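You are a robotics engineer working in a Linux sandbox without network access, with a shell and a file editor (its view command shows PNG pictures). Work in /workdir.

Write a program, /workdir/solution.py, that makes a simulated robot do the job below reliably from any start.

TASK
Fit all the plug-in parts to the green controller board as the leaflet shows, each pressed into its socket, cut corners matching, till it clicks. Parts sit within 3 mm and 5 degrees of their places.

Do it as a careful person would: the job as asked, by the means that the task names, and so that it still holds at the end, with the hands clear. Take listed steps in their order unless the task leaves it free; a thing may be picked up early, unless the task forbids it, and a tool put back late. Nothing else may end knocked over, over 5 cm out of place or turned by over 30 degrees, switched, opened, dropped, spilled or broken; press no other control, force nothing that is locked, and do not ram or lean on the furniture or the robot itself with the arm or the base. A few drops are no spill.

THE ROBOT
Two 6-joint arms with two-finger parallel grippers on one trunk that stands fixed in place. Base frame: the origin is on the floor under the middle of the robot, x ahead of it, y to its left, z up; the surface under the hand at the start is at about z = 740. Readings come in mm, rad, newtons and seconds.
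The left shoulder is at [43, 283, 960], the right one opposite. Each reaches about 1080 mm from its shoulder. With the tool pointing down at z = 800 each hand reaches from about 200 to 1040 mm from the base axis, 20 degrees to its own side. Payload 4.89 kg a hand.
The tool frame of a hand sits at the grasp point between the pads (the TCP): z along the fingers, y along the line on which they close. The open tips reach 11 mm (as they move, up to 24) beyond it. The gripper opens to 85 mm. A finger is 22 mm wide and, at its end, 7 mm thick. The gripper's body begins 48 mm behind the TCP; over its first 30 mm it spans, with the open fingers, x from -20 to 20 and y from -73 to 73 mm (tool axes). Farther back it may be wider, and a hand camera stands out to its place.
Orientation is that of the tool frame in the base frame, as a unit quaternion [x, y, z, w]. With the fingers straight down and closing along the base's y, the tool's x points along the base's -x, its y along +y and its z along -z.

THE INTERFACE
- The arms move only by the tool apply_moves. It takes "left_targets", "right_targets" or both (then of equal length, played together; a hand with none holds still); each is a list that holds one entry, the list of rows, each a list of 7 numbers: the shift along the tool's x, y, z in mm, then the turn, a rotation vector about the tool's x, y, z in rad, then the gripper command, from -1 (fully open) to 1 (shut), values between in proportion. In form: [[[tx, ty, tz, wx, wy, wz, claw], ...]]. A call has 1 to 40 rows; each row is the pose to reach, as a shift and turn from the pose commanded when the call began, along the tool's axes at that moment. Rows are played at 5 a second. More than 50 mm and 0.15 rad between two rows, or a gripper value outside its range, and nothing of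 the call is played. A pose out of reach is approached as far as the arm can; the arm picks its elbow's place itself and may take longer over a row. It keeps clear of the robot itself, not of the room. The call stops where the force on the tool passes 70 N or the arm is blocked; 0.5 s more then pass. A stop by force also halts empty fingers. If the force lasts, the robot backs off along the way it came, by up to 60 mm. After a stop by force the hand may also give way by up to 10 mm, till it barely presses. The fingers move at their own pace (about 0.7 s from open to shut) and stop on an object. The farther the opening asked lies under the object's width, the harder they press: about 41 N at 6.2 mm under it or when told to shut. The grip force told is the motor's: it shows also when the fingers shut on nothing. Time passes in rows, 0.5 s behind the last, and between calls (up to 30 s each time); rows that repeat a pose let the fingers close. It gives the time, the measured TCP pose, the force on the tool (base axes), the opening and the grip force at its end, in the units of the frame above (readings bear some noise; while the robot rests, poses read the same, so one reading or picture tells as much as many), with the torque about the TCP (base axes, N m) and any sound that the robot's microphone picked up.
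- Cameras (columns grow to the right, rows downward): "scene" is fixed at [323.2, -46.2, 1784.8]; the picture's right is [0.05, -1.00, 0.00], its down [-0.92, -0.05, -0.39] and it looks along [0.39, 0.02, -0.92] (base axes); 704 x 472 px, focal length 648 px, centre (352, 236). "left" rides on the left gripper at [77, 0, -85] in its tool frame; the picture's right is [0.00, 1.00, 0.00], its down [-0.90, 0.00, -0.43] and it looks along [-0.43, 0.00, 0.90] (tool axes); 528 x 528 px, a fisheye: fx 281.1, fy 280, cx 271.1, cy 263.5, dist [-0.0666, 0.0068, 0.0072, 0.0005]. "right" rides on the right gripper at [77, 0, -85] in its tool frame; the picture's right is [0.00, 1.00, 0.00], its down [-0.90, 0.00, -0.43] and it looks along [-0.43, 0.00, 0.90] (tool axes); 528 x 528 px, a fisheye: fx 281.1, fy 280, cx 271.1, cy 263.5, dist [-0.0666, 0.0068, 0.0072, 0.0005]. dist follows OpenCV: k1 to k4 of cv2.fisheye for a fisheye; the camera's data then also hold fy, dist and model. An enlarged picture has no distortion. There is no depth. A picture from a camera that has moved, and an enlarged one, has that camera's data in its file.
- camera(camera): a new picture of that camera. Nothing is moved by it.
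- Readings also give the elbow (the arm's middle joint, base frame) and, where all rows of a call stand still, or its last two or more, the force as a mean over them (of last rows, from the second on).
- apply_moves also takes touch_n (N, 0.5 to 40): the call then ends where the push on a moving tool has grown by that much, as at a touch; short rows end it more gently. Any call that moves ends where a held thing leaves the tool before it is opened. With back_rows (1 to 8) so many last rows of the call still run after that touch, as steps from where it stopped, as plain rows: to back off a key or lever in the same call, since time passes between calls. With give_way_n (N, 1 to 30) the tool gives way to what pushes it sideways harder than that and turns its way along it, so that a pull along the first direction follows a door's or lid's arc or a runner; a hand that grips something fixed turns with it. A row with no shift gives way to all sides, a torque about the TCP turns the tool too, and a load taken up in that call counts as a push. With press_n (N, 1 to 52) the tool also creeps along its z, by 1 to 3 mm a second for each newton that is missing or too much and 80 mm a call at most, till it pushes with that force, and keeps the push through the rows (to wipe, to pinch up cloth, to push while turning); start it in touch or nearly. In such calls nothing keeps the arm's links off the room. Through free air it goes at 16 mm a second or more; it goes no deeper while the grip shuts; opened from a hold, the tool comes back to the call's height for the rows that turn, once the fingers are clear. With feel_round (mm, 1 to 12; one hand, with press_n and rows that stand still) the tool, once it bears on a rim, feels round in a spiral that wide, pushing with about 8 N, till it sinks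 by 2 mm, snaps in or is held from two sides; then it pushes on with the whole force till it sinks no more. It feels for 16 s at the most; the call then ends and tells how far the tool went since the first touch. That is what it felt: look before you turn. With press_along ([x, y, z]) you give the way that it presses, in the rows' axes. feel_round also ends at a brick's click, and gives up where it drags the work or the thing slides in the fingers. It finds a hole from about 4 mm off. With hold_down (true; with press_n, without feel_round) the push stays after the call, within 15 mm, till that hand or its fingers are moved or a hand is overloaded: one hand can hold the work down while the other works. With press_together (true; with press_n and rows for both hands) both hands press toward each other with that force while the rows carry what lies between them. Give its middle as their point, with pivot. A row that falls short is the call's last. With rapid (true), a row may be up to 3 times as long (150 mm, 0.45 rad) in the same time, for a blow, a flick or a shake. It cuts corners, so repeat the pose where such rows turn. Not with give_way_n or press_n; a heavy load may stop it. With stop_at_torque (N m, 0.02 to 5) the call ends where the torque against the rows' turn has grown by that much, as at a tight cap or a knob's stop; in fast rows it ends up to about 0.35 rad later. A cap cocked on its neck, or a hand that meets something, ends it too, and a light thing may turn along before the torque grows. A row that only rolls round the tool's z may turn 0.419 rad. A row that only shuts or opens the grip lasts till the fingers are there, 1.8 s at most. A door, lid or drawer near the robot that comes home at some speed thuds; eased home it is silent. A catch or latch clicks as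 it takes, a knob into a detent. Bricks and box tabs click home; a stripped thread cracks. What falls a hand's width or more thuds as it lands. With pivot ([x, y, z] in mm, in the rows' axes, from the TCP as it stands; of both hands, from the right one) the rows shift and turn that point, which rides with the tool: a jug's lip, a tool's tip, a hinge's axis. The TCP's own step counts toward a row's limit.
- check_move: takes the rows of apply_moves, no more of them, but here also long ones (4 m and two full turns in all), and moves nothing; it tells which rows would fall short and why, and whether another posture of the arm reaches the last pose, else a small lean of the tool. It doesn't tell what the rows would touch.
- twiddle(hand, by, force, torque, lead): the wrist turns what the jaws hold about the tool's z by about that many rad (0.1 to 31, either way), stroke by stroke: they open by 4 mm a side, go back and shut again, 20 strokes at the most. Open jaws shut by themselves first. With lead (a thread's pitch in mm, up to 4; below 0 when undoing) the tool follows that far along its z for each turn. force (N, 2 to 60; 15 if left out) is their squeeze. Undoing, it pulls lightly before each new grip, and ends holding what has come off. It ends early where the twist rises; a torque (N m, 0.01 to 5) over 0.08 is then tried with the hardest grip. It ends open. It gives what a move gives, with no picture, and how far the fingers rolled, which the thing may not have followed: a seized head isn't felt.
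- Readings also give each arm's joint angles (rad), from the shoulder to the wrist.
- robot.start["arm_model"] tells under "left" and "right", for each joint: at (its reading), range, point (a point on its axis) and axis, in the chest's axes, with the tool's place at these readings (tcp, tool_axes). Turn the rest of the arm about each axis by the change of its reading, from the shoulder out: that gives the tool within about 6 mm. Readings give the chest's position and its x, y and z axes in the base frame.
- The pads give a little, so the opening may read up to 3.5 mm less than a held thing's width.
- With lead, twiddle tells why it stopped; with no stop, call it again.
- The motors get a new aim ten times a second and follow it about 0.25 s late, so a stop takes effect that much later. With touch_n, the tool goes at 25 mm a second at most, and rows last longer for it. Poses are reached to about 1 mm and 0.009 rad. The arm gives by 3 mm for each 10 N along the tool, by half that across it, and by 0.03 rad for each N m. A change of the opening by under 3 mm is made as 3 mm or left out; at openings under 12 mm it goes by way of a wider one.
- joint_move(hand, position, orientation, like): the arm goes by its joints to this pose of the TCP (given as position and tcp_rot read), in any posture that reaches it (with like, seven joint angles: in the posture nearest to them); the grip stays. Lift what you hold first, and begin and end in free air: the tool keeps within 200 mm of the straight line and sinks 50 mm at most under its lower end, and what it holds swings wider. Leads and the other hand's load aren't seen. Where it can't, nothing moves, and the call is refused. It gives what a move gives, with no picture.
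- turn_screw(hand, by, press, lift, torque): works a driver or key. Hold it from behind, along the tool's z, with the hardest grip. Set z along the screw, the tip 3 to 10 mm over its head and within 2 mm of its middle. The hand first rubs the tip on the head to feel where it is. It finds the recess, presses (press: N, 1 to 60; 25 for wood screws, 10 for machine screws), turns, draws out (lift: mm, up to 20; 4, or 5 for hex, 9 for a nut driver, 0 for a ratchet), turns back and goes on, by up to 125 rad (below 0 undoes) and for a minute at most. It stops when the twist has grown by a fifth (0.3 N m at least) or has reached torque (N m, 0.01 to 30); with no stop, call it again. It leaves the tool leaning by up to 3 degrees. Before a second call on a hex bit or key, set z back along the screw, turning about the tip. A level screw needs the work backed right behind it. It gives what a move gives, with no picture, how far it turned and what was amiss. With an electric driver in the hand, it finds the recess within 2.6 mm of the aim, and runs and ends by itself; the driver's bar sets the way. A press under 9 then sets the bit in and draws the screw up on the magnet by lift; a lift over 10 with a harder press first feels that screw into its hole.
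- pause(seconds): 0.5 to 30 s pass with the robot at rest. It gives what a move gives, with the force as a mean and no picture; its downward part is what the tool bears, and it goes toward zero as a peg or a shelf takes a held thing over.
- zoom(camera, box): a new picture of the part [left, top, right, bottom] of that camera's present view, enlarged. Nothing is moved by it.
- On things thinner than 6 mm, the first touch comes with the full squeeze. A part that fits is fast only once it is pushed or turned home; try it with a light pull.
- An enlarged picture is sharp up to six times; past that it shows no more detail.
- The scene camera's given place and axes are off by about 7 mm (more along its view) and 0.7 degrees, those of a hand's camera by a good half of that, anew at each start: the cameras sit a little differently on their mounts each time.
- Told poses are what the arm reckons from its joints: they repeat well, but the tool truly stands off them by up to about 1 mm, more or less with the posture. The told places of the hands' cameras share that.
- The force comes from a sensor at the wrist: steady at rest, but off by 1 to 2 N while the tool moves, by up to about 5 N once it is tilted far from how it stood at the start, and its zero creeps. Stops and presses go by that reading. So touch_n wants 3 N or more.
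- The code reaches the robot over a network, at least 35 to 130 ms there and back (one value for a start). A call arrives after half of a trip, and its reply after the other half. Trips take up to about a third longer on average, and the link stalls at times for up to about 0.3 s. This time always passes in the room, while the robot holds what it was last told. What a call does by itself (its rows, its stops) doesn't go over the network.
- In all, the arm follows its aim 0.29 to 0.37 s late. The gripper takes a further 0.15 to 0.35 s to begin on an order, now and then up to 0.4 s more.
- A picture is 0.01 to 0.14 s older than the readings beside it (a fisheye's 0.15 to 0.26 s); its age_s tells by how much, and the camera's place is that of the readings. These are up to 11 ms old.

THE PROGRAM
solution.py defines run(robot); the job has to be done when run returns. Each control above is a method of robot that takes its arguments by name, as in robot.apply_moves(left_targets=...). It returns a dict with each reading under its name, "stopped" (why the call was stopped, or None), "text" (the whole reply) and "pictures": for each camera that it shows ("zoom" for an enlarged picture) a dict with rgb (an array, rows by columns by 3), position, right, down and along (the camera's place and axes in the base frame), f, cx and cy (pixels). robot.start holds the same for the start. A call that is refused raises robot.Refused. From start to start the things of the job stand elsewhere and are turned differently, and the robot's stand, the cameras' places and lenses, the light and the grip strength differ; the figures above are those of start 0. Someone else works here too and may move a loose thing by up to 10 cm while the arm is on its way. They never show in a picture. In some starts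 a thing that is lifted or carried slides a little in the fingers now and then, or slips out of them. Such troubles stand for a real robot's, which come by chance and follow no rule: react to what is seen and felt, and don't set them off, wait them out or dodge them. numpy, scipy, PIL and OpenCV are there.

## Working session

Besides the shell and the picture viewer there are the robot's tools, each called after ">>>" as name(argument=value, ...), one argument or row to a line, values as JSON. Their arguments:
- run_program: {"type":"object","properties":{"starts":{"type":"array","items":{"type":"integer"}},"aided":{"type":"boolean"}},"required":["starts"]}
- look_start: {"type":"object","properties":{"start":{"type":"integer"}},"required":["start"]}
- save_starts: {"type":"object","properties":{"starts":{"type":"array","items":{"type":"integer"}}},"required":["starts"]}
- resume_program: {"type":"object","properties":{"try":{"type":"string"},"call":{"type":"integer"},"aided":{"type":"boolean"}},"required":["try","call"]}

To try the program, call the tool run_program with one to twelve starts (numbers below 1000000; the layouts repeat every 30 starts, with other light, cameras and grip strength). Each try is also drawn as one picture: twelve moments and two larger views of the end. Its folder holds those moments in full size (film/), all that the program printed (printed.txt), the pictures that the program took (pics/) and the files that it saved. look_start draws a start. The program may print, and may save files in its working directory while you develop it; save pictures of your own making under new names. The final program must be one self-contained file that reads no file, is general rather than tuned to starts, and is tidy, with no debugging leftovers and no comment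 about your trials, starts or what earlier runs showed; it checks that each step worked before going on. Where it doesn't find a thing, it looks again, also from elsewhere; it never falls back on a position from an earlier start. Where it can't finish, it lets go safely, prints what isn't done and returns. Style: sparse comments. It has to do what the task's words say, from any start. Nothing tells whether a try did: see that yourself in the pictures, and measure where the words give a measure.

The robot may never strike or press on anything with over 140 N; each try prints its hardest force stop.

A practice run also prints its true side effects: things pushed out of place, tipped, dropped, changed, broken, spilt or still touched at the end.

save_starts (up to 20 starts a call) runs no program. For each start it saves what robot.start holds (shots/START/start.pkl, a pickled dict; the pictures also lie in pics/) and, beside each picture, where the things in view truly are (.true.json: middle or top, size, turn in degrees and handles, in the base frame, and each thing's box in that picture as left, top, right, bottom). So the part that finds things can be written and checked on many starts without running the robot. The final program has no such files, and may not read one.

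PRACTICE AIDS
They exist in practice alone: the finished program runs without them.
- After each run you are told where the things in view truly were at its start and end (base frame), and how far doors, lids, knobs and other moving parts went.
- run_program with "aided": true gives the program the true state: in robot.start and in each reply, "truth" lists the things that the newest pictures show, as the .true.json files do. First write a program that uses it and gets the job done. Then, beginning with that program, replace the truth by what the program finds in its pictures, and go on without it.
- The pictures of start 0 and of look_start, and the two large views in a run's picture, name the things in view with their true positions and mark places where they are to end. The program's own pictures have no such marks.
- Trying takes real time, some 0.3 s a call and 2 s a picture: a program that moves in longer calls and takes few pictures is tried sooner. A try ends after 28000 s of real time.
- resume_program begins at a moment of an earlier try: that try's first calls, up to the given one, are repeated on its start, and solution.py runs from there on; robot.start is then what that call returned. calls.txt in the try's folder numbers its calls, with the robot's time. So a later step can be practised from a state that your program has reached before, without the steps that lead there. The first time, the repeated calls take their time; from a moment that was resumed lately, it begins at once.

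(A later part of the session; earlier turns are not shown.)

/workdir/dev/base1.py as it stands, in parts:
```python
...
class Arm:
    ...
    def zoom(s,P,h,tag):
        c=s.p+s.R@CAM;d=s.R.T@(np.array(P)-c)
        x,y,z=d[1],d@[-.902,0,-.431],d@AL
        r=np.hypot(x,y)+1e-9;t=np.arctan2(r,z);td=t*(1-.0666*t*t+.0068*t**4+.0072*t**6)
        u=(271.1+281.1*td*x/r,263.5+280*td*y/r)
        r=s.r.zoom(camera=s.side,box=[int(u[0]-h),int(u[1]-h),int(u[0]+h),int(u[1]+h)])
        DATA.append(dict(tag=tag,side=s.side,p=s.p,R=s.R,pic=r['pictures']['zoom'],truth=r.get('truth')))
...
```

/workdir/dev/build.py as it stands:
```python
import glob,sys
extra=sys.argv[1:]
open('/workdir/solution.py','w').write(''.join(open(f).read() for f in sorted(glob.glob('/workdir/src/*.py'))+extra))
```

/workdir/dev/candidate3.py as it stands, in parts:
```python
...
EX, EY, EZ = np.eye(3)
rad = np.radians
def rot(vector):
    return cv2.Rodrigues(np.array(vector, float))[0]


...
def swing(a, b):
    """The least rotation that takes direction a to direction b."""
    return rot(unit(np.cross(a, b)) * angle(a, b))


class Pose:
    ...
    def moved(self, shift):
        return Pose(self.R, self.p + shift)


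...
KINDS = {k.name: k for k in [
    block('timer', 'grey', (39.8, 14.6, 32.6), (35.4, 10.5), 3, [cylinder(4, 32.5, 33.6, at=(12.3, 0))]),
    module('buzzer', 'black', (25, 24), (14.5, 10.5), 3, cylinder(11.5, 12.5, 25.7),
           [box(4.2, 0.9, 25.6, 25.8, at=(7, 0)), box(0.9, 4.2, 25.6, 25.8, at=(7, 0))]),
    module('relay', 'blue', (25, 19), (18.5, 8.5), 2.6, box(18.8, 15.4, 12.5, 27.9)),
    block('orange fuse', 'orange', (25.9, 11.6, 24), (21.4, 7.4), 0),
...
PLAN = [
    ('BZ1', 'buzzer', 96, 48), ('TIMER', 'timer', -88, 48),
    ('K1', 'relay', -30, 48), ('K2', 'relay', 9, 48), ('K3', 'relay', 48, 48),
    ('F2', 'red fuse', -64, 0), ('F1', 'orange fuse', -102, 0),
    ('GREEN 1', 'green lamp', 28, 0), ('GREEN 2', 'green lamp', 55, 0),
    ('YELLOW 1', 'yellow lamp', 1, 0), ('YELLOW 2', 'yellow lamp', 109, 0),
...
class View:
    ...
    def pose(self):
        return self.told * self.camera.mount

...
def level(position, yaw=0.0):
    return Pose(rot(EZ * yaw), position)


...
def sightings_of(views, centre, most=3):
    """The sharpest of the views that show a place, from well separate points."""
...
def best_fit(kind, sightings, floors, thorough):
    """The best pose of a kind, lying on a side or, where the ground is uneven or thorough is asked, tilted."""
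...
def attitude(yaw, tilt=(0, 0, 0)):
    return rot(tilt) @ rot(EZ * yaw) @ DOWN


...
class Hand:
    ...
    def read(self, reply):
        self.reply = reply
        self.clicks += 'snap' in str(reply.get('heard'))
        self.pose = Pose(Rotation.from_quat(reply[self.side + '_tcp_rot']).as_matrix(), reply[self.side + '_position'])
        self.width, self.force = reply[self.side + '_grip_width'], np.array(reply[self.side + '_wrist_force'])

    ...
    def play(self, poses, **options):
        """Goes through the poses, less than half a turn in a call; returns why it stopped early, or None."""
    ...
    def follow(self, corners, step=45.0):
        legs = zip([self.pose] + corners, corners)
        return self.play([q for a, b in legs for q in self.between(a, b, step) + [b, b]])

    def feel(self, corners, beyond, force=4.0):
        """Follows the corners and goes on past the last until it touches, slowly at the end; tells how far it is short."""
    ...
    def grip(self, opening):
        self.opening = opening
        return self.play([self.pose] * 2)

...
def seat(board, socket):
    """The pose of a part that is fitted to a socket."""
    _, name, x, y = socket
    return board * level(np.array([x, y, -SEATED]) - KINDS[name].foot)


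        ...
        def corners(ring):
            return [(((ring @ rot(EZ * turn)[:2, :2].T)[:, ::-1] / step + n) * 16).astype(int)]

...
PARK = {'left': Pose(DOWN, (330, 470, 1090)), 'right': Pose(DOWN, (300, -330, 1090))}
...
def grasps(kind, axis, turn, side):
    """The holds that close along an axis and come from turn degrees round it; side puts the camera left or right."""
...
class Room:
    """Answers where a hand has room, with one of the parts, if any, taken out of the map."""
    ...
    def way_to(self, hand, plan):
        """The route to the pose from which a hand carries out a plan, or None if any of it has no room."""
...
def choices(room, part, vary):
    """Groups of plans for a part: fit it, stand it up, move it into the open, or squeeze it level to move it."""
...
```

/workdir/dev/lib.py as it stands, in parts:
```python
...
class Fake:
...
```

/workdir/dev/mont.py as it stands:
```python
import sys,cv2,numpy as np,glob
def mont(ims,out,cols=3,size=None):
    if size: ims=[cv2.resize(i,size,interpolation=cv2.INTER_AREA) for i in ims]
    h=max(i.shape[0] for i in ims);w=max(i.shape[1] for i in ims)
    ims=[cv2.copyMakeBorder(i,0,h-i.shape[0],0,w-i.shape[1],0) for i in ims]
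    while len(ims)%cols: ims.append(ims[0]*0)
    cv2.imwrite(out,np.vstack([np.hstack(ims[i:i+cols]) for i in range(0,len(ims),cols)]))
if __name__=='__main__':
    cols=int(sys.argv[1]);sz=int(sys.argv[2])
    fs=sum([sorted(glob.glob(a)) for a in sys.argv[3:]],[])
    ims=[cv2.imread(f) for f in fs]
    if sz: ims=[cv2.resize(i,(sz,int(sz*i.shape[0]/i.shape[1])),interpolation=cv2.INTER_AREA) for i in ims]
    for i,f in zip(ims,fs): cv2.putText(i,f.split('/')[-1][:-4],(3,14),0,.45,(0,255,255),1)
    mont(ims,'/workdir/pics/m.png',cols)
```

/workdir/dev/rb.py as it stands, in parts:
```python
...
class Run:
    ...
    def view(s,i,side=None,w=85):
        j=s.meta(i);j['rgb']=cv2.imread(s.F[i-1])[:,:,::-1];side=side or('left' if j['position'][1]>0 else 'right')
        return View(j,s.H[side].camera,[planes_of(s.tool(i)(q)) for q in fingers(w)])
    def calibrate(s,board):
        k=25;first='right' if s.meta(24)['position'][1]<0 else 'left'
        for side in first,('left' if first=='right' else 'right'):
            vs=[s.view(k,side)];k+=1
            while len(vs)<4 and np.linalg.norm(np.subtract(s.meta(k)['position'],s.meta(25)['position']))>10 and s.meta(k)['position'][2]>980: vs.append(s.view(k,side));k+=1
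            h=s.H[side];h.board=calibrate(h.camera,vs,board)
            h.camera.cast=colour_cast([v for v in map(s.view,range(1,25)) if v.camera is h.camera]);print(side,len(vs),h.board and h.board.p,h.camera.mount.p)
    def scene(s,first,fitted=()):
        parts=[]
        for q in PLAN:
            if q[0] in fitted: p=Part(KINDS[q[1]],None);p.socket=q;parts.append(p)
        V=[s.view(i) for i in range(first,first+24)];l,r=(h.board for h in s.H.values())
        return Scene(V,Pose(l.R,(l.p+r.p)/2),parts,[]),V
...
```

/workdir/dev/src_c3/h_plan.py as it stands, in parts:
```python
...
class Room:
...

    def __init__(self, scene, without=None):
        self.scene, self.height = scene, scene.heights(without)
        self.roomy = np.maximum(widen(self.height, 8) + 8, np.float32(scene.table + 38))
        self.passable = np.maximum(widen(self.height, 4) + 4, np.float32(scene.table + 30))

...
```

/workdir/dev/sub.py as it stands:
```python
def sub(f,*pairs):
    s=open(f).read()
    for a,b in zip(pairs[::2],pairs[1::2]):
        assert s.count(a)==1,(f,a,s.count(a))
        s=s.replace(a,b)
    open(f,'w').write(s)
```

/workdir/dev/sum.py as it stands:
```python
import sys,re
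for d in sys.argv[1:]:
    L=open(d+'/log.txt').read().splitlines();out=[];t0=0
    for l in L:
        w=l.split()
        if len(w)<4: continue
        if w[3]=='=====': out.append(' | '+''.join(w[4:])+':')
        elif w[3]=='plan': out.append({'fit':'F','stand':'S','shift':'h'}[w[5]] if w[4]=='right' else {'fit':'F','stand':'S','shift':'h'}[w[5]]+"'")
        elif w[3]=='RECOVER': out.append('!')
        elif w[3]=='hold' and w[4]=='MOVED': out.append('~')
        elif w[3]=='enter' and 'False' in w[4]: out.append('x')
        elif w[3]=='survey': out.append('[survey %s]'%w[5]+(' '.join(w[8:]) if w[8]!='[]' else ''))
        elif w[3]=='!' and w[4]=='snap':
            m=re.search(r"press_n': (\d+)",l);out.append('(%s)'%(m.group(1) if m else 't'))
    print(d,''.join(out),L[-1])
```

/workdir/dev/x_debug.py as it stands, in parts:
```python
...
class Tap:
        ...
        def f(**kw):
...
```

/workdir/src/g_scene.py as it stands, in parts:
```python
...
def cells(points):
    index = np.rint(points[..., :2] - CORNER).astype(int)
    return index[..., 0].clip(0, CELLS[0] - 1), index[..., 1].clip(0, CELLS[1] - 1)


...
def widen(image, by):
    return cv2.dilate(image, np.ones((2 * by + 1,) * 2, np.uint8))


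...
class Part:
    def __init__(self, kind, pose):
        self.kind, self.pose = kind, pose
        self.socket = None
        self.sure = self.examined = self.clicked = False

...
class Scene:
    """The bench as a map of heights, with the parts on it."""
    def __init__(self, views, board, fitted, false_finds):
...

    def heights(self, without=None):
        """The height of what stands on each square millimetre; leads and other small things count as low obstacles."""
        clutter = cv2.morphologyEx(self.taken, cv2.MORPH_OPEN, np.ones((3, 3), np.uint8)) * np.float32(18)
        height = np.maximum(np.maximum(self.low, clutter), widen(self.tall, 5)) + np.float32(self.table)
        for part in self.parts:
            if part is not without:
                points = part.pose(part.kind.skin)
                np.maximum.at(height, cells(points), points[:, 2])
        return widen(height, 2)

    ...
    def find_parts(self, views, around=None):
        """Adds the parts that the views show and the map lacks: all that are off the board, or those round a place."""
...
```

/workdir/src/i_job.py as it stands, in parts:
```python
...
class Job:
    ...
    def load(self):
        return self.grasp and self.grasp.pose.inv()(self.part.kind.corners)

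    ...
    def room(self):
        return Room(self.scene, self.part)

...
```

```bash
cd /workdir; python3 dev/sum.py runs/057_*; for r in runs/057_*; do echo $r; grep -n "DROP\|NUDGE\|survey\|search" $r/log.txt | cut -c1-170 | head -70; done
```

```text
runs/057_start307 [survey 101] | BZ1:F'!S'F'(30) | TIMER:hSF![survey 74]['timer'] weak []Fx~(30) | K1:SF(30) | K2:h'SF!SF(30) | K3:SF(20) | F2:SF(20) | F1:S'F'!S'F'(47) | GREEN1:hSF!hSF(30) | GREEN2:S'F'!!!!!!!!!!!! | YELLOW1:h'~S'F'~(12) | YELLOW2:SF!SF(30) | RED1:SF!hSF(20) | RED2:S'F'!h'S'F'(30) | CALLKEYS:SF(30) | 12VIN:S'F'!S'~F'(30) | CODE:F(30) | OUTA:h'S'F'(30) | OUTB:hSF!h'S'F'~x!F(30) | GREEN2:!!!!!!!!!!!! 3254.5 #1839 p671 end cpu 441 mem 973
runs/057_start313 [survey 91] | BZ1:F'!S'F'(30) | TIMER:S'F'![survey 71]['timer'] weak [('grey terminal', array([ 743., -362., 748.]))]F(20) | K1:SF(12) | K2:hSF!SF(20) | K3:S'F'!F'(20) | F2:h'S'F'(30) | F1:h'S'F'!S'F'(40) | GREEN1:hSF!!!!S'F'(20) | GREEN2:!!!!!!!!!!!! | YELLOW1:S'F'(30) | YELLOW2:hSF!hSF(20) | RED1:h'S'F'!hSF(30) | RED2:hSF!hSF(30) | CALLKEYS:SF(30) | 12VIN:S'F'!h'S'F'(12) | CODE:hSF(30) | OUTA:S'F'(20) | OUTB:hSF!h'S'F'x(30) | GREEN2:!!!!!!!!!!!! 3431.6 #1897 p696 end cpu 397 mem 876
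runs/057_start307
7: 119.5 #72 p32 survey cpu 101 18 lack [] weak [('buzzer', array([579., 295., 759.]))]
15: 177.3 #87 p36 DROP leads buzzer [580.1 414.9 789.7]
17: 189.5 #109 p51 search cpu 2 [579.1 358.7 811.2] lack [] weak []
64: 378.6 #205 p76 DROP route timer [558.1  13.  789.1]
66: 390.3 #227 p91 search cpu 5 [514.4 -21.9 805.9] lack ['timer'] weak []
69: 452.6 #278 p117 survey cpu 74 17 lack ['timer'] weak []
70: 493.3 #297 p132 search cpu 13 [661.7 470.5] lack ['timer'] weak []
71: 512.3 #315 p147 search cpu 14 [613.  259.6] lack ['timer'] weak []
72: 537.8 #335 p162 search cpu 14 [ 611.9 -240.4] lack ['timer'] weak []
73: 559.3 #353 p177 search cpu 29 [612.5   9.6] lack [] weak []
141: 844.0 #492 p209 DROP leaflet relay [ 795.7 -121.   820.7]
143: 856.1 #514 p224 search cpu 15 [740.1 -83.5 863.6] lack [] weak [('relay', array([ 805., -119.,  754.]))]
229:1185.8 #675 p267 DROP edge orange fuse [638.3 164.5 790. ]
231:1197.7 #697 p282 search cpu 5 [580.7 143.3 819.6] lack [] weak []
279:1416.1 #802 p307 DROP leaflet green lamp [ 787.2 -105.7  789.3]
281:1428.1 #824 p322 search cpu 1 [ 717.8 -102.3  831.8] lack [] weak []
329:1615.9 #923 p349 DROP leaflet green lamp [790.2 176.3 821.2]
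331:1628.0 #945 p364 search cpu 1 [726.1 162.1 859.3] lack [] weak []
333:1634.6 #949 p366 NUDGE cpu 0 [802.8 158.7 748. ]
336:1640.7 #953 p368 NUDGE cpu 0 [802.8 158.7 748. ]
339:1654.5 #959 p370 NUDGE cpu 0 [800.9 159.1 748. ]
342:1669.8 #965 p372 NUDGE cpu 0 [802.4 159.2 748. ]
345:1680.2 #969 p374 NUDGE cpu 0 [802.5 159.3 748. ]
348:1690.4 #973 p376 NUDGE cpu 0 [802.7 159.2 748. ]
351:1702.2 #978 p378 NUDGE cpu 0 [800.8 159.3 748. ]
354:1717.5 #984 p380 NUDGE cpu 0 [802.6 159.2 748. ]
357:1727.5 #988 p382 NUDGE cpu 0 [802.6 159.3 748. ]
360:1737.5 #992 p384 NUDGE cpu 0 [802.5 159.2 748. ]
363:1749.6 #997 p386 NUDGE cpu 0 [800.7 159.2 748. ]
413:1913.9 #1085 p411 DROP route yellow lamp [510.1 -85.7 788.3]
415:1925.8 #1107 p426 search cpu 3 [487.1 -82.7 803.4] lack [] weak []
453:2055.1 #1179 p447 DROP edge red lamp [ 670.4 -137.3  788.7]
455:2067.3 #1201 p462 search cpu 4 [ 608.4 -119.9  823.6] lack [] weak []
503:2247.5 #1297 p489 DROP leaflet red lamp [794.5 -22.8 787.9]
505:2260.2 #1319 p504 search cpu 1 [722.5  -2.3 830.8] lack [] weak []
576:2525.1 #1459 p542 DROP leaflet orange terminal [794.4  96.8 790.6]
578:2536.9 #1481 p557 search cpu 8 [722.9 101.8 831.5] lack [] weak [('orange terminal', array([810.,  90., 748.]))]
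673:2890.9 #1662 p605 DROP leaflet green terminal [788.9 102.3 788.8]
675:2902.8 #1684 p620 search cpu 16 [721.7  72.9 831.6] lack [] weak [('green terminal', array([804., 112., 748.]))]
726:3124.5 #1787 p649 NUDGE cpu 0 [802.5 159.4 748. ]
729:3136.4 #1791 p651 NUDGE cpu 0 [802.4 158.9 748. ]
732:3143.7 #1795 p653 NUDGE cpu 0 [802.7 158.5 748. ]
735:3157.3 #1801 p655 NUDGE cpu 0 [800.6 159.4 748. ]
738:3171.4 #1806 p657 NUDGE cpu 0 [802.4 159.1 748. ]
741:3183.5 #1810 p659 NUDGE cpu 0 [802.6 159.1 748. ]
744:3190.3 #1814 p661 NUDGE cpu 0 [802.8 158.8 748. ]
747:3202.4 #1819 p663 NUDGE cpu 0 [800.8 159.3 748. ]
750:3217.8 #1825 p665 NUDGE cpu 0 [802.8 158.9 748. ]
753:3230.0 #1829 p667 NUDGE cpu 0 [802.6 158.8 748. ]
756:3237.2 #1833 p669 NUDGE cpu 0 [802.7 158.6 748. ]
759:3249.3 #1838 p671 NUDGE cpu 0 [800.7 159.3 748. ]
runs/057_start313
7: 125.2 #73 p32 survey cpu 91 18 lack [] weak [('red lamp', array([ 569., -287.,  754.]))]
15: 182.8 #87 p36 DROP leads buzzer [579.2 414.4 789.3]
17: 195.8 #109 p51 search cpu 2 [606.1 414.6 804.3] lack [] weak [('red lamp', array([ 569., -287.,  754.]))]
56: 356.8 #190 p72 DROP route timer [558.7   4.7 789.6]
58: 370.3 #212 p87 search cpu 5 [516.3 -33.3 808.3] lack ['timer'] weak [('red lamp', array([ 569., -287.,  754.]))]
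61: 436.2 #263 p113 survey cpu 71 17 lack ['timer'] weak [('grey terminal', array([ 743., -362.,  748.]))]
62: 480.6 #282 p128 search cpu 8 [ 742.6 -366.3] lack ['timer'] weak [('grey terminal', array([ 743., -362.,  748.]))]
63: 502.5 #302 p143 search cpu 11 [660.6 471.4] lack ['timer'] weak [('grey terminal', array([ 743., -362.,  748.]))]
64: 521.0 #320 p158 search cpu 18 [612.2 259.5] lack ['timer'] weak [('grey terminal', array([ 743., -362.,  748.]))]
65: 551.2 #339 p173 search cpu 12 [ 612.  -240.5] lack ['timer'] weak [('grey terminal', array([ 743., -362.,  748.]))]
66: 571.5 #357 p188 search cpu 27 [612.1   9.5] lack [] weak [('grey terminal', array([ 743., -362.,  748.]))]
127: 821.7 #472 p218 DROP leaflet relay [ 788.6 -121.8  837.4]
129: 835.0 #494 p233 search cpu 1 [734.6 -85.5 877.7] lack [] weak [('grey terminal', array([ 743., -362.,  748.]))]
168:1004.1 #573 p254 DROP leads relay [577.3 418.9 790.6]
170:1017.2 #595 p269 search cpu 1 [554.9 356.1 836. ] lack [] weak [('grey terminal', array([ 743., -362.,  748.]))]
240:1277.0 #728 p303 DROP edge orange fuse [637.6 165.7 788.9]
242:1290.1 #750 p318 search cpu 4 [581.  141.6 819.5] lack [] weak [('grey terminal', array([ 743., -362.,  748.]))]
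290:1507.2 #851 p343 DROP leaflet green lamp [ 783.4 -105.4  789.2]
292:1520.3 #873 p358 search cpu 1 [ 714.3 -101.1  832. ] lack [] weak [('grey terminal', array([ 743., -362.,  748.]))]
296:1552.8 #884 p360 NUDGE cpu 0 [798.6 -92.2 748.8]
299:1562.5 #889 p362 NUDGE cpu 0 [794.7 -90.6 748.8]
304:1592.8 #900 p364 NUDGE cpu 0 [803.9 -91.7 748.8]
331:1699.0 #952 p379 NUDGE cpu 0 [797.1 -93.  748.8]
334:1711.7 #957 p381 NUDGE cpu 0 [797.1 -92.7 748.8]
337:1717.9 #961 p383 NUDGE cpu 0 [797.3 -92.7 748.8]
340:1733.1 #967 p385 NUDGE cpu 0 [798.6 -91.8 748.8]
343:1739.9 #971 p387 NUDGE cpu 0 [798.2 -91.6 748.8]
346:1746.8 #975 p389 NUDGE cpu 0 [798.5 -91.1 748.8]
349:1754.0 #979 p391 NUDGE cpu 0 [798.4 -91.5 748.8]
352:1771.0 #986 p393 NUDGE cpu 0 [797.3 -92.8 748.8]
355:1777.4 #990 p395 NUDGE cpu 0 [797.3 -92.8 748.8]
358:1783.6 #994 p397 NUDGE cpu 0 [797.2 -92.8 748.8]
361:1789.9 #998 p399 NUDGE cpu 0 [797.3 -92.8 748.8]
364:1803.2 #1003 p401 NUDGE cpu 0 [798.8 -92.  748.8]
412:1992.0 #1096 p424 DROP route yellow lamp [511.4 -85.2 790. ]
414:2004.8 #1118 p439 search cpu 3 [486.9 -82.2 804.8] lack [] weak [('grey terminal', array([ 743., -362.,  748.]))]
470:2221.8 #1227 p470 DROP edge red lamp [ 669.1 -138.3  789.7]
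472:2232.6 #1243 p480 search cpu 3 [623.8 -88.8 831.7] lack [] weak [('grey terminal', array([ 743., -362.,  748.]))]
528:2443.4 #1352 p511 DROP leaflet red lamp [780.1  33.8 814.3]
530:2456.4 #1374 p526 search cpu 5 [716.1  15.9 853.5] lack [] weak [('grey terminal', array([ 743., -362.,  748.])), ('red lamp', array([763.,  25., 749.]))]
600:2737.8 #1512 p564 DROP leaflet orange terminal [782.   98.  789.6]
602:2751.0 #1534 p579 search cpu 1 [710.7 102.6 830.6] lack [] weak []
711:3152.4 #1743 p636 DROP leaflet green terminal [776.8 102.5 789.6]
713:3166.0 #1765 p651 search cpu 1 [709.4  72.5 831.7] lack [] weak []
753:3328.0 #1846 p674 NUDGE cpu 0 [797.2 -92.8 748.8]
756:3333.9 #1850 p676 NUDGE cpu 0 [797.2 -93.  748.8]
759:3340.2 #1854 p678 NUDGE cpu 0 [797.1 -92.9 748.8]
762:3353.7 #1859 p680 NUDGE cpu 0 [798.6 -92.  748.8]
765:3360.3 #1863 p682 NUDGE cpu 0 [798.6 -91.6 748.8]
768:3367.1 #1867 p684 NUDGE cpu 0 [798.7 -91.6 748.8]
771:3373.6 #1871 p686 NUDGE cpu 0 [798.6 -91.4 748.8]
774:3389.5 #1877 p688 NUDGE cpu 0 [797.1 -92.8 748.8]
777:3395.9 #1881 p690 NUDGE cpu 0 [797.  -92.8 748.8]
780:3401.8 #1885 p692 NUDGE cpu 0 [797.  -92.9 748.8]
783:3407.9 #1889 p694 NUDGE cpu 0 [797.1 -92.9 748.8]
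786:3422.8 #1895 p696 NUDGE cpu 0 [798.7 -91.9 748.8]
```

View /workdir/runs/057_start313/film.png

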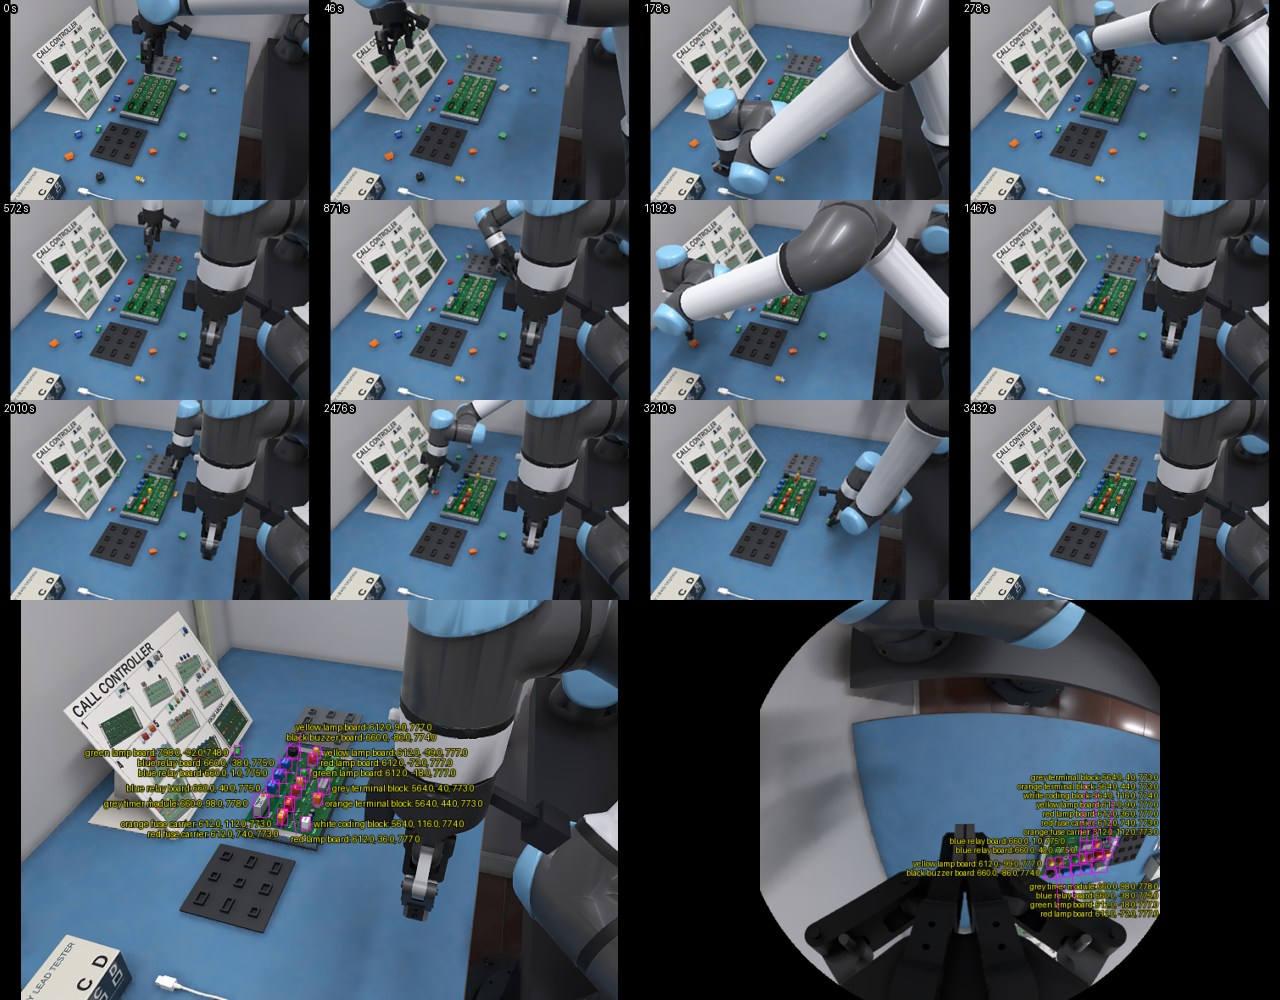

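```bash
cd /workdir; sed -n 290,308p runs/057_start313/log.txt | cut -c1-200; sed -n 329,340p runs/057_start307/log.txt | cut -c1-200; cat dev/pm.py; python3 - <<'E'
import sys;sys.path.insert(0,'dev')
import glob,cv2
from mont import mont
ims=[]
for d,ii in(('057_start313',(359,360,363,364)),('057_start307',(365,366,369,370))):
    F=sorted(glob.glob(f'runs/{d}/pics/*zoom.png'),key=lambda f:int(f.split('/')[-1].split('_')[0]));print(len(F))
    for i in ii:
        if i<=len(F): ims.append(cv2.resize(cv2.imread(F[i-1]),(400,400)))
mont(ims,'pics/m.png',4)
E
```

```text
1507.2 #851 p343 DROP leaflet green lamp [ 783.4 -105.4  789.2]
1511.9 #854 p343 RECOVER the green lamp has slipped out fit e0.59 c0.52 best e0.71 c0.62
1520.3 #873 p358 search cpu 1 [ 714.3 -101.1  832. ] lack [] weak [('grey terminal', array([ 743., -362.,  748.]))]
1534.2 #878 p360 examine green lamp [792.  -88.4 748.8] up [ 1.   0.  -0.1] e0.69 c0.49 2 moved [ 0.8 -1.3 -0. ]  err [ 1.  -0.4  0.8] tilt 96/96
1549.5 #882 p360   feel False 0.5 [-0.3 -0.3  1.2]
1551.5 #883 p360   feel False 0.4 [-2.1  0.5  3.1]
1552.8 #884 p360 NUDGE cpu 0 [798.6 -92.2 748.8]
1552.8 #884 p360 RECOVER no room to take the green lamp fit e0.60 c0.49 best e0.69 c0.49
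1562.5 #889 p362 examine green lamp [794.7 -90.6 748.8] up [ 1.   0.  -0.1] e0.67 c0.50 2 moved [-4.   1.6  0. ]  err [0.7 0.4 0.8] tilt 96/96
1562.5 #889 p362 NUDGE cpu 0 [794.7 -90.6 748.8]
1562.5 #889 p362 RECOVER no room to take the green lamp fit e0.59 c0.51 best e0.67 c0.50
1578.0 #895 p364 examine green lamp [793.1 -91.7 748.8] up [ 1.   0.  -0.1] e0.76 c0.60 2 moved [-1.6 -1.1  0. ]  err [-0.9 -0.7  0.8] tilt 96/96
1589.4 #898 p364   feel False 0.7 [-0.3 -1.2  1. ]
1591.5 #899 p364   feel False 1.2 [-3.2 -1.1  4.2]
1592.8 #900 p364 NUDGE cpu 0 [803.9 -91.7 748.8]
1592.8 #900 p364 RECOVER no room to take the green lamp fit e0.68 c0.61 best e0.76 c0.60
1602.7 #905 p366 examine green lamp [732.1 233.2 748.8] up [ 1.   0.  -0.1] e0.79 c0.58 2 moved [-1.4 -0.3 -0. ]  err [ 0.1 -0.8  0.8] tilt 96/96
1602.7 #905 p366 plan left stand [732.1 233.2 748.8] w16.0 f5 gap10 lean46 dn cpu 0.1
1612.1 #909 p367   last e0.82 c0.49 [ 0.1  1.1 -0.1] err [0.3 0.4 0.7] tilt 96/96
1615.9 #923 p349 DROP leaflet green lamp [790.2 176.3 821.2]
1620.4 #926 p349 RECOVER the green lamp has slipped out fit e0.64 c0.54 best e0.78 c0.74
1628.0 #945 p364 search cpu 1 [726.1 162.1 859.3] lack [] weak []
1634.6 #949 p366 examine green lamp [802.8 158.7 748. ] up [ 0.   1.  -0.1] e0.66 c0.62 2 moved [0.4 0.4 0. ]  err [ 1.8 -1.3  0. ] tilt 94/93
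1634.6 #949 p366 NUDGE cpu 0 [802.8 158.7 748. ]
1634.6 #949 p366 RECOVER no room to take the green lamp fit e0.60 c0.62 best e0.66 c0.62
1640.7 #953 p368 examine green lamp [802.8 158.7 748. ] up [ 0.   1.  -0.1] e0.65 c0.61 2 moved [-0.1  0.   0. ]  err [ 1.8 -1.3  0. ] tilt 94/93
1640.7 #953 p368 NUDGE cpu 0 [802.8 158.7 748. ]
1640.7 #953 p368 RECOVER no room to take the green lamp fit e0.60 c0.62 best e0.65 c0.61
1654.5 #959 p370 examine green lamp [800.9 159.1 748. ] up [ 0.   1.  -0.1] e0.71 c0.60 2 moved [-1.9  0.4 -0. ]  err [-0.1 -0.9  0. ] tilt 94/93
1654.5 #959 p370 NUDGE cpu 0 [800.9 159.1 748. ]
1654.5 #959 p370 RECOVER no room to take the green lamp fit e0.65 c0.60 best e0.71 c0.60
import glob,cv2,sys
from mont import mont
run,cols,sz=sys.argv[1],int(sys.argv[2]),int(sys.argv[3])
fs=sorted(glob.glob(f'/workdir/runs/{run}/pics/*zoom.png'),key=lambda f:int(f.split('/')[-1].split('_')[0]))
ims=[]
for a in sys.argv[4:]:
    lo,hi=(a.split('-')*2)[:2]
    for k in range(int(lo),int(hi)+1):
        i=cv2.resize(cv2.imread(fs[k-1]),(sz,sz),interpolation=cv2.INTER_AREA);cv2.putText(i,'p%d'%k,(3,14),0,.5,(0,255,255),1);ims.append(i)
mont(ims,'/workdir/pics/m.png',cols)
696
671
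```

View /workdir/pics/m.png

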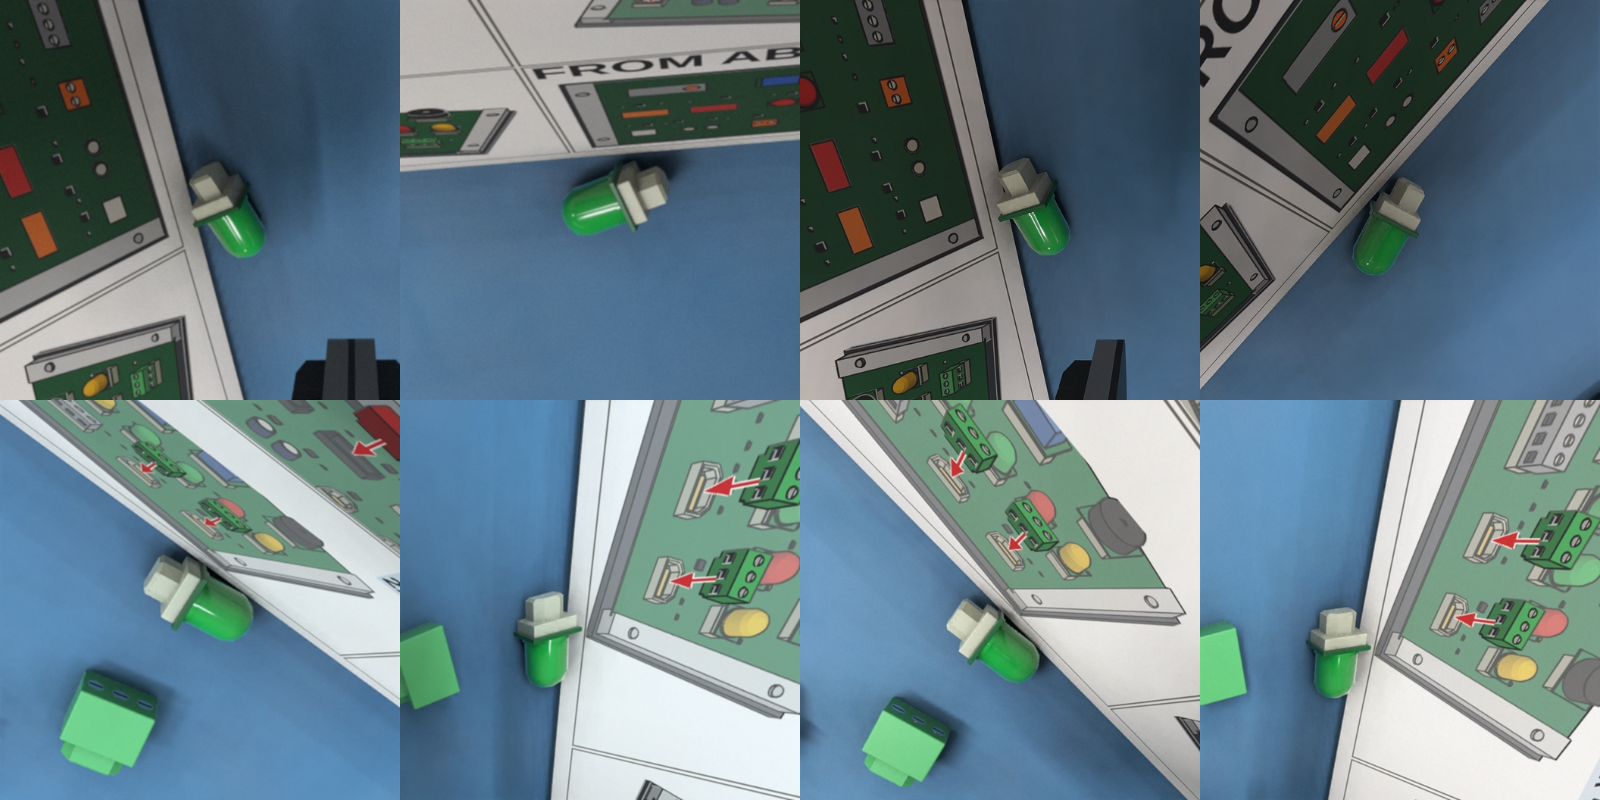

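```bash
cd /workdir/dev; export OMP_NUM_THREADS=1 OPENBLAS_NUM_THREADS=1; cat > t36.py <<'E'
from rb import *
out={}
for f,b,fit,ii,c in(('057_start313',(612,10),('BZ1','TIMER','K1','K2','K3','F2','F1'),(363,364),(793,-91.7,748.8)),('057_start307',(612,10),('BZ1','TIMER','K1','K2','K3','F2','F1','GREEN 1'),(369,370),(801,159,748.))):
    R=Run(f);R.calibrate(level([*b,767.5],-np.pi/2));S,V=R.scene(1,fit)
    k=KINDS['green lamp'];vs=[R.view(i,None,0) for i in ii]
    q=best_fit(k,sightings_of(vs,np.array(c)),np.array([S.table]),True);print(q.pose.p,q.pose.R,q.quality)
    S.find_parts(V);S.parts=[p for p in S.parts if p.socket]
    d={a:v for a,v in S.__dict__.items() if a not in('parts','board','candidates')}
    out[f]=(d,(S.board.R,S.board.p),fit,(q.pose.R,q.pose.p))
    col=S.tall[:,cells(q.pose.p)[1]];print('foot',np.argmax(col>0)+100,'far',q.pose(k.corners)[:,0].max())
pickle.dump(out,open('/tmp/lamps.pkl','wb'))
E
cat > l2.py <<'E'
from rb import *
def lamp_scene(f):
    d,b,fit,q=pickle.load(open('/tmp/lamps.pkl','rb'))[f];S=Scene.__new__(Scene);S.__dict__.update(d);S.board=Pose(*b);S.parts=[];S.candidates=[]
    for s in PLAN:
        if s[0] in fit: p=Part(KINDS[s[1]],seat(S.board,s));p.socket=s;S.parts.append(p)
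    st=pickle.load(open('/workdir/shots/%s/start.pkl'%f[-3:],'rb'));H=[Hand(Fake(st),s) for s in('left','right')];H[0].other,H[1].other=H[1],H[0]
    for h in H: h.pose=PARK[h.side]
    return S,H,Pose(*q)
E
time python3 t36.py
cat > t37.py <<'E'
from l2 import *
k=KINDS['green lamp']
for turn in range(0,360,30): print(turn,[len(grasps(k,a,turn,1)) for a in range(3)])
for f in '057_start313','057_start307':
    S,H,q=lamp_scene(f);p=Part(k,q);S.parts.append(p);room=Room(S,p)
    print([ (len(g),sum(any(room.way_to(h,q) is not None for h in H) for q in g[:10])) for g in choices(room,p,0)])
E
python3 t37.py
```

```text
left 4 [611.6    8.68 767.5 ] [-0.66  1.42  1.16]
right 4 [612.45   9.96 767.51] [-0.54 -0.78  0.9 ]
[793.88 -93.86 748.19] [[-0.04  0.95 -0.31]
 [ 0.09  0.31  0.95]
 [ 0.99  0.01 -0.1 ]] 0.9885841105601268
foot 806 far 803.237460007879
left 4 [613.19   9.34 767.49] [-0.58  3.27  7.41]
right 4 [611.76   9.73 767.52] [ 1.63 -2.01 -0.73]
[795.25 154.34 747.94] [[ 0.99  0.01  0.16]
 [ 0.16 -0.04 -0.99]
 [-0.    1.   -0.04]] 0.6058155759804943
foot 812 far 803.8002049103058
0 [255, 255, 218]
30 [213, 220, 228]
60 [216, 224, 226]
90 [264, 274, 215]
120 [271, 280, 228]
150 [300, 300, 226]
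180 [332, 334, 214]
210 [300, 300, 226]
240 [271, 280, 228]
270 [264, 274, 215]
300 [216, 224, 226]
330 [213, 220, 228]
[(0, 0), (0, 0), (0, 0)]
[(0, 0), (4, 4), (0, 0)]
real	2m4.367s
user	1m59.639s
sys	0m5.176s
```

```bash
cd /workdir; export OMP_NUM_THREADS=1 OPENBLAS_NUM_THREADS=1; PYTHONPATH=dev python3 - <<'E'
from sub import sub
sub('src/g_scene.py','def heights(self, without=None):','def heights(self, without=None, margin=5):','widen(self.tall, 5)) + np','widen(self.tall, margin)) + np')
sub('src/h_plan.py','def __init__(self, scene, without=None):\n        self.scene, self.height = scene, scene.heights(without)','def __init__(self, scene, without=None, margin=5):\n        self.scene, self.height = scene, scene.heights(without, margin)')
E
cd dev; cat > t38.py <<'E'
from l2 import *
S,H,q=lamp_scene('057_start313');g=np.random.default_rng(int(sys.argv[1]));res=[]
for name in ['timer','buzzer','relay','red fuse','red lamp','red lamp','red lamp','coding block','orange terminal','grey terminal','green terminal']*int(sys.argv[2]):
    k=KINDS[name];up=k.rests[g.integers(4)];R=swing(up,EZ)
    yaw=g.uniform(0,2*np.pi) if g.random()<.5 else g.integers(4)*np.pi/2+g.normal(0,.1)
    R=rot(EZ*yaw)@R;y=g.uniform(-150,150);foot=np.argmax(S.tall[:,cells(np.array([0,y]))[1]]>0)+100+1
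    P=k.corners@R.T;z=-P[:,2].min();x=(foot+(P[:,2]+z)/1.9-P[:,0]).min()-g.uniform(0,2)
    p=Part(k,Pose(R,[x,y,S.table+z]));S.parts.append(p);r=[]
    for m in 5,2,0:
        room=Room(S,p,m);r.append(any(room.way_to(h,q) is not None for G in choices(room,p,0) for q in G[:15] for h in H))
        if r[-1]: break
    S.parts.remove(p);res.append(len(r)+(not r[-1]));print(name,'top',R[:,2],'gap %.0f'%(foot-x),r,flush=True)
print(np.bincount(res))
E
(timeout 550 python3 t38.py 1 3 > /tmp/a1.txt &  timeout 550 python3 t38.py 2 3 > /tmp/a2.txt; wait); grep -hv "\[True\]" /tmp/a1.txt /tmp/a2.txt; cat /tmp/a?.txt | wc -l
```

```text
red fuse top [0.57 0.82 0.  ] gap 18 [False, True]
red lamp top [-0.13  0.99 -0.06] gap 11 [False, True]
red lamp top [-0.11 -0.99 -0.1 ] gap 10 [False, False, True]
red lamp top [ 0.08 -1.   -0.06] gap 9 [False, False, True]
red lamp top [ 0.07 -0.99 -0.1 ] gap 8 [False, True]
coding block top [-0.93  0.36  0.  ] gap 12 [False, True]
red lamp top [ 0.21 -0.97 -0.1 ] gap 8 [False, False, False]
coding block top [ 0.74 -0.67  0.  ] gap 16 [False, True]
[ 0 25  5  2  1]
red lamp top [-0.2   0.97 -0.1 ] gap 9 [False, False, True]
red lamp top [ 0.66  0.75 -0.06] gap 12 [False, False, False]
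orange terminal top [0.63 0.78 0.  ] gap 15 [False, False, True]
buzzer top [-0.94  0.33 -0.04] gap 10 [False, True]
red lamp top [ 0.37  0.92 -0.1 ] gap 8 [False, False, False]
red lamp top [ 0.89 -0.44 -0.1 ] gap 12 [False, False, True]
green terminal top [-0.32  0.95  0.  ] gap 9 [False, True]
red lamp top [ 0.74 -0.67 -0.1 ] gap 12 [False, False, False]
[ 0 25  2  3  3]
68
```

```bash
cd /workdir; cat dev/x_exp.py | head -60; sed -n 945,955p runs/057_start307/calls.txt | cut -c1-200; sed -n 870,880p runs/057_start313/calls.txt | cut -c1-200
```

```text
import pickle
np.set_printoptions(precision=2,suppress=True,linewidth=200)
def hand_of(robot,side,n):
    class F: start=pickle.load(open('/workdir/shots/%d/start.pkl'%n,'rb'))
    h=Hand(F,side);h.robot=robot;h.read(robot.start);return h
def run(robot):
    h=hand_of(robot,'right',0);h.opening=0
    T=Pose(attitude(yaw_and_tilt(h.pose.R)[0]),h.pose.p*[1,1,0]+EZ*(767.6+11+24))
    def at(dx,dy,a,z=0): return Pose(rot(EZ*rad(a))@T.R,T.p+[dx,dy,z])
    S=T(EZ*35)
    h.follow([at(0,0,0,8)],10)
    def truth(tag):
        r=robot.zoom(camera='right',box=[150,100,400,350]);print(tag,h.pose(EZ*35)-S,[(t['centre'],t['yaw'],t['tilt']) for t in r['truth'] if 'timer' in t['name']],h.clicks)
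    def about(P,e,t): R=rot(EX*rad(t));return Pose(R@P.R,e+R@(P.p-e))
    G=about(at(0,-.5,0),S,4)
    h.follow([G.moved(EZ*8)],5);truth('hover');h.feel([G],6);truth('touch')
    h.press([12],2,feel_round=3);print(h.reply['stopped']);truth('felt')
    for f in (20,30,40,48):
        aside=h.force*[.15,.15,0]
        h.play([h.pose.moved(aside)]*6,press_n=f,press_along=(-h.pose.R[2]).tolist(),hold_down=True);truth('%d %s'%(f,h.force))
        if h.clicks: break
    for _ in range(5):
        if np.linalg.norm(h.force)>3.5: h.play([h.pose.moved(h.force*[.15,.15,.3])]*3);print(h.force)
    h.grip(23);h.follow([h.pose.moved(EZ*45)],10);truth('released')
    h.grip(0);G=at(0,2.5,0,32.6-6.3-11)
    h.follow([G.moved(EZ*10)],10);print(h.feel([G],3));h.press([25,40,50],hold_down=True);h.follow([h.pose.moved(EZ*25)],10);truth('top')
945 1628.4 s zoom
946 1632.0 s apply_moves
947 1632.1 s zoom
948 1634.6 s apply_moves
949 1634.7 s zoom
950 1638.0 s apply_moves
951 1638.1 s zoom
952 1640.7 s apply_moves
953 1640.7 s zoom
954 1645.7 s apply_moves
955 1647.0 s apply_moves
870 1520.6 s zoom
871 1520.8 s zoom
872 1520.9 s zoom
873 1521.1 s zoom
874 1527.1 s apply_moves
875 1530.5 s apply_moves
876 1530.6 s zoom
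877 1534.2 s apply_moves
878 1534.3 s zoom
879 1538.3 s apply_moves
880 1543.2 s apply_moves
```

```bash
cd /workdir; cat > dev/x_drag.py <<'E'

import pickle
np.set_printoptions(precision=1,suppress=True,linewidth=200)
def hand_of(robot,side,n):
    class F: start=pickle.load(open('/workdir/shots/%d/start.pkl'%n,'rb'))
    h=Hand(F,side);h.robot=robot;h.read(robot.start);return h
def run(robot):
    H=[hand_of(robot,s,307) for s in('left','right')];print([h.pose.p for h in H])
    h=min(H,key=lambda h:-h.pose.p[0]);h.grip(0)
    def truth(near):
        r=robot.zoom(camera=h.side,box=[100,60,440,400]);t=min(r['truth'],key=lambda t:np.linalg.norm(np.array(t['centre'][:2])-near[:2]));return t
    def drag(c,way,turn,force):
        h.follow([h.pose.moved(EZ*max(0,860-h.pose.p[2])),Pose(attitude(turn),[c[0]-30,c[1],860])])
        t=truth(np.array(c));c=np.array(t['centre'],float)
        top=Pose(attitude(turn),[*(c+way*5)[:2],740+2*(c[2]-740)+24])
        h.follow([top.moved(EZ*25)]);a=h.feel([top],5,force);f=h.force
        b=h.feel([h.pose.moved(way*35)],0,15);f2=h.force
        h.follow([h.pose.moved(EZ*40)],12);u=truth(c+way*20)
        print(t['name'],c,t['yaw'],t['tilt'],'touch',a,f,'drag',b,f2,'moved',np.array(u['centre'])-c,u['yaw'],u['tilt']);return np.array(u['centre'],float)
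    c=drag([801,160],-EX,0,4)
    c=drag(c,EY,0,4)
    c=drag(c,-EX,rad(-90),3)
    for c in [725,198],[508,274],[518,371]:
        c=drag(c,-EY,0,4);c=drag(c,EX,0,4)
E
python3 dev/build.py dev/x_drag.py
```

```text
(no output)
```

>>> resume_program(
  try="057_start307",
  call=949,
  aided=true,
)

```text
start 307: the program ran to its end; ended at 1749 s after 64 calls; force stops 0; side effects: none; picture: runs/058_start307/film.png
truly, at the start (base frame, mm): grey timer module middle [848.0, -206.0, 747.0], turned -177.0 degrees; blue relay board middle [648.0, -394.0, 749.0], turned 115.0 degrees; blue relay board middle [465.0, 45.0, 749.0], turned -34.0 degrees; blue relay board middle [394.0, 162.0, 749.0], turned -113.0 degrees; black buzzer board middle [578.0, 296.0, 760.0], turned 60.0 degrees; orange fuse carrier middle [737.0, 393.0, 746.0], turned -95.0 degrees; red fuse carrier middle [474.0, -191.0, 746.0], turned -15.0 degrees; red lamp board middle [518.0, 371.0, 748.0], turned -24.0 degrees; yellow lamp board middle [750.0, -224.0, 748.0], turned -146.0 degrees; green lamp board middle [708.0, 285.0, 755.0], turned -103.0 degrees; green lamp board middle [614.0, -155.0, 749.0], turned 180.0 degrees; red lamp board middle [548.0, -187.0, 749.0], turned 56.0 degrees; yellow lamp board middle [725.0, 198.0, 750.0], turned 111.0 degrees; white coding block middle [683.0, -240.0, 762.0], turned 114.0 degrees; orange terminal block middle [508.0, 274.0, 747.0], turned 157.0 degrees; grey terminal block middle [786.0, -283.0, 747.0], turned -121.0 degrees
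truly, at the end (base frame, mm): grey timer module middle [660.0, 98.0, 778.0], turned -89.0 degrees; blue relay board middle [660.0, -38.0, 775.0], turned -90.0 degrees; blue relay board middle [660.0, 40.0, 775.0], turned -90.0 degrees; blue relay board middle [660.0, 1.0, 775.0], turned -90.0 degrees; black buzzer board middle [660.0, -86.0, 774.0], turned -92.0 degrees; orange fuse carrier middle [612.0, 112.0, 773.0], turned -91.0 degrees; red fuse carrier middle [612.0, 74.0, 773.0], turned -90.0 degrees; red lamp board middle [516.0, 371.0, 748.0], turned -25.0 degrees; yellow lamp board middle [750.0, -224.0, 748.0], turned -146.0 degrees; green lamp board middle [786.0, 158.0, 748.0], turned -92.0 degrees; green lamp board middle [612.0, -18.0, 777.0], turned -90.0 degrees; red lamp board middle [548.0, -187.0, 749.0], turned 56.0 degrees; yellow lamp board middle [742.0, 182.0, 748.0], turned 83.0 degrees; white coding block middle [683.0, -240.0, 760.0], turned 113.0 degrees; orange terminal block middle [512.0, 274.0, 747.0], turned 157.0 degrees; grey terminal block middle [786.0, -283.0, 747.0], turned -121.0 degrees
[array([727.6, 112.5, 814.5]), array([ 299.9, -330.3, 1089.5])]
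green lamp board [801. 160. 748.] 7.0 94 touch (True, np.float64(-0.803543027309377)) [0.7 1.1 1.3] drag (False, np.float64(-0.3000000000000682)) [ 1.2  0.4 -0.3] moved [-15.  -2.   0.] -84.0 96
green lamp board [786. 158. 748.] -84.0 96 touch (True, np.float64(0.30118764153858607)) [-0.8 -0.5  1.2] drag (False, np.float64(-0.5)) [ 0.1 -0.2  0.3] moved [0. 0. 0.] -84.0 96
green lamp board [786. 158. 748.] -84.0 96 touch (True, np.float64(0.5003874395236478)) [0.9 0.  1.4] drag (False, np.float64(0.09999999999990905)) [0.7 0.1 0.7] moved [0. 0. 0.] -92.0 96
yellow lamp board [725. 198. 750.] 111.0 106 touch (True, np.float64(-1.7160191496705584)) [ 0.7 -0.4  0.8] drag (False, np.float64(0.0)) [0.3 0.2 0.1] moved [ 1.  0. -1.] 111.0 105
yellow lamp board [726. 198. 749.] 111.0 105 touch (True, np.float64(1.8938282849784005)) [0.2 0.4 2.6] drag (False, np.float64(0.39999999999997726)) [0.  0.1 0.2] moved [ 16. -16.  -1.] 83.0 96
orange terminal block [508. 274. 747.] 157.0 90 touch (True, np.float64(0.5086403711658697)) [ 0.4 -0.5  1. ] drag (False, np.float64(-0.30000000000001137)) [-0.2  0.2  0.7] moved [0. 0. 0.] 157.0 90
orange terminal block [508. 274. 747.] 157.0 90 touch (True, np.float64(0.39052966747872864)) [0.1 0.2 1.4] drag (False, np.float64(-0.10000000000002274)) [0.3 0.1 0.5] moved [4. 0. 0.] 157.0 90
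red lamp board [518. 371. 748.] -24.0 94 touch (True, np.float64(-0.6159798153323921)) [ 0.2 -0.3  1.7] drag (False, np.float64(-0.19999999999998863)) [0.2 0.6 0.2] moved [ 0. -1.  0.] -24.0 94
red lamp board [518. 370. 748.] -24.0 94 touch (True, np.float64(-0.5963422615313043)) [0.5 0.6 1.3] drag (False, np.float64(0.0)) [-0.5  0.   0.1] moved [-2.  1.  0.] -25.0 94
```

```bash
cd /workdir; PYTHONPATH=dev python3 - <<'E'
from sub import sub
sub('dev/x_drag.py','a=h.feel([top],5,force);f=h.force','a=h.feel([top],5,4);h.play([h.pose.moved(-EZ*force)]*2);f=h.force',
"""c=drag([801,160],-EX,0,4)
    c=drag(c,EY,0,4)
    c=drag(c,-EX,rad(-90),3)""","""c=drag([801,160],-EX,0,1.5)
    c=drag(c,-EY,0,1.5)
    c=drag(c,-EX,rad(-90),2.5)""","c=drag(c,-EY,0,4);c=drag(c,EX,0,4)","c=drag(c,EY,0,1.5);c=drag(c,-EX,0,2.5)")
E
python3 dev/build.py dev/x_drag.py
```

```text
(no output)
```

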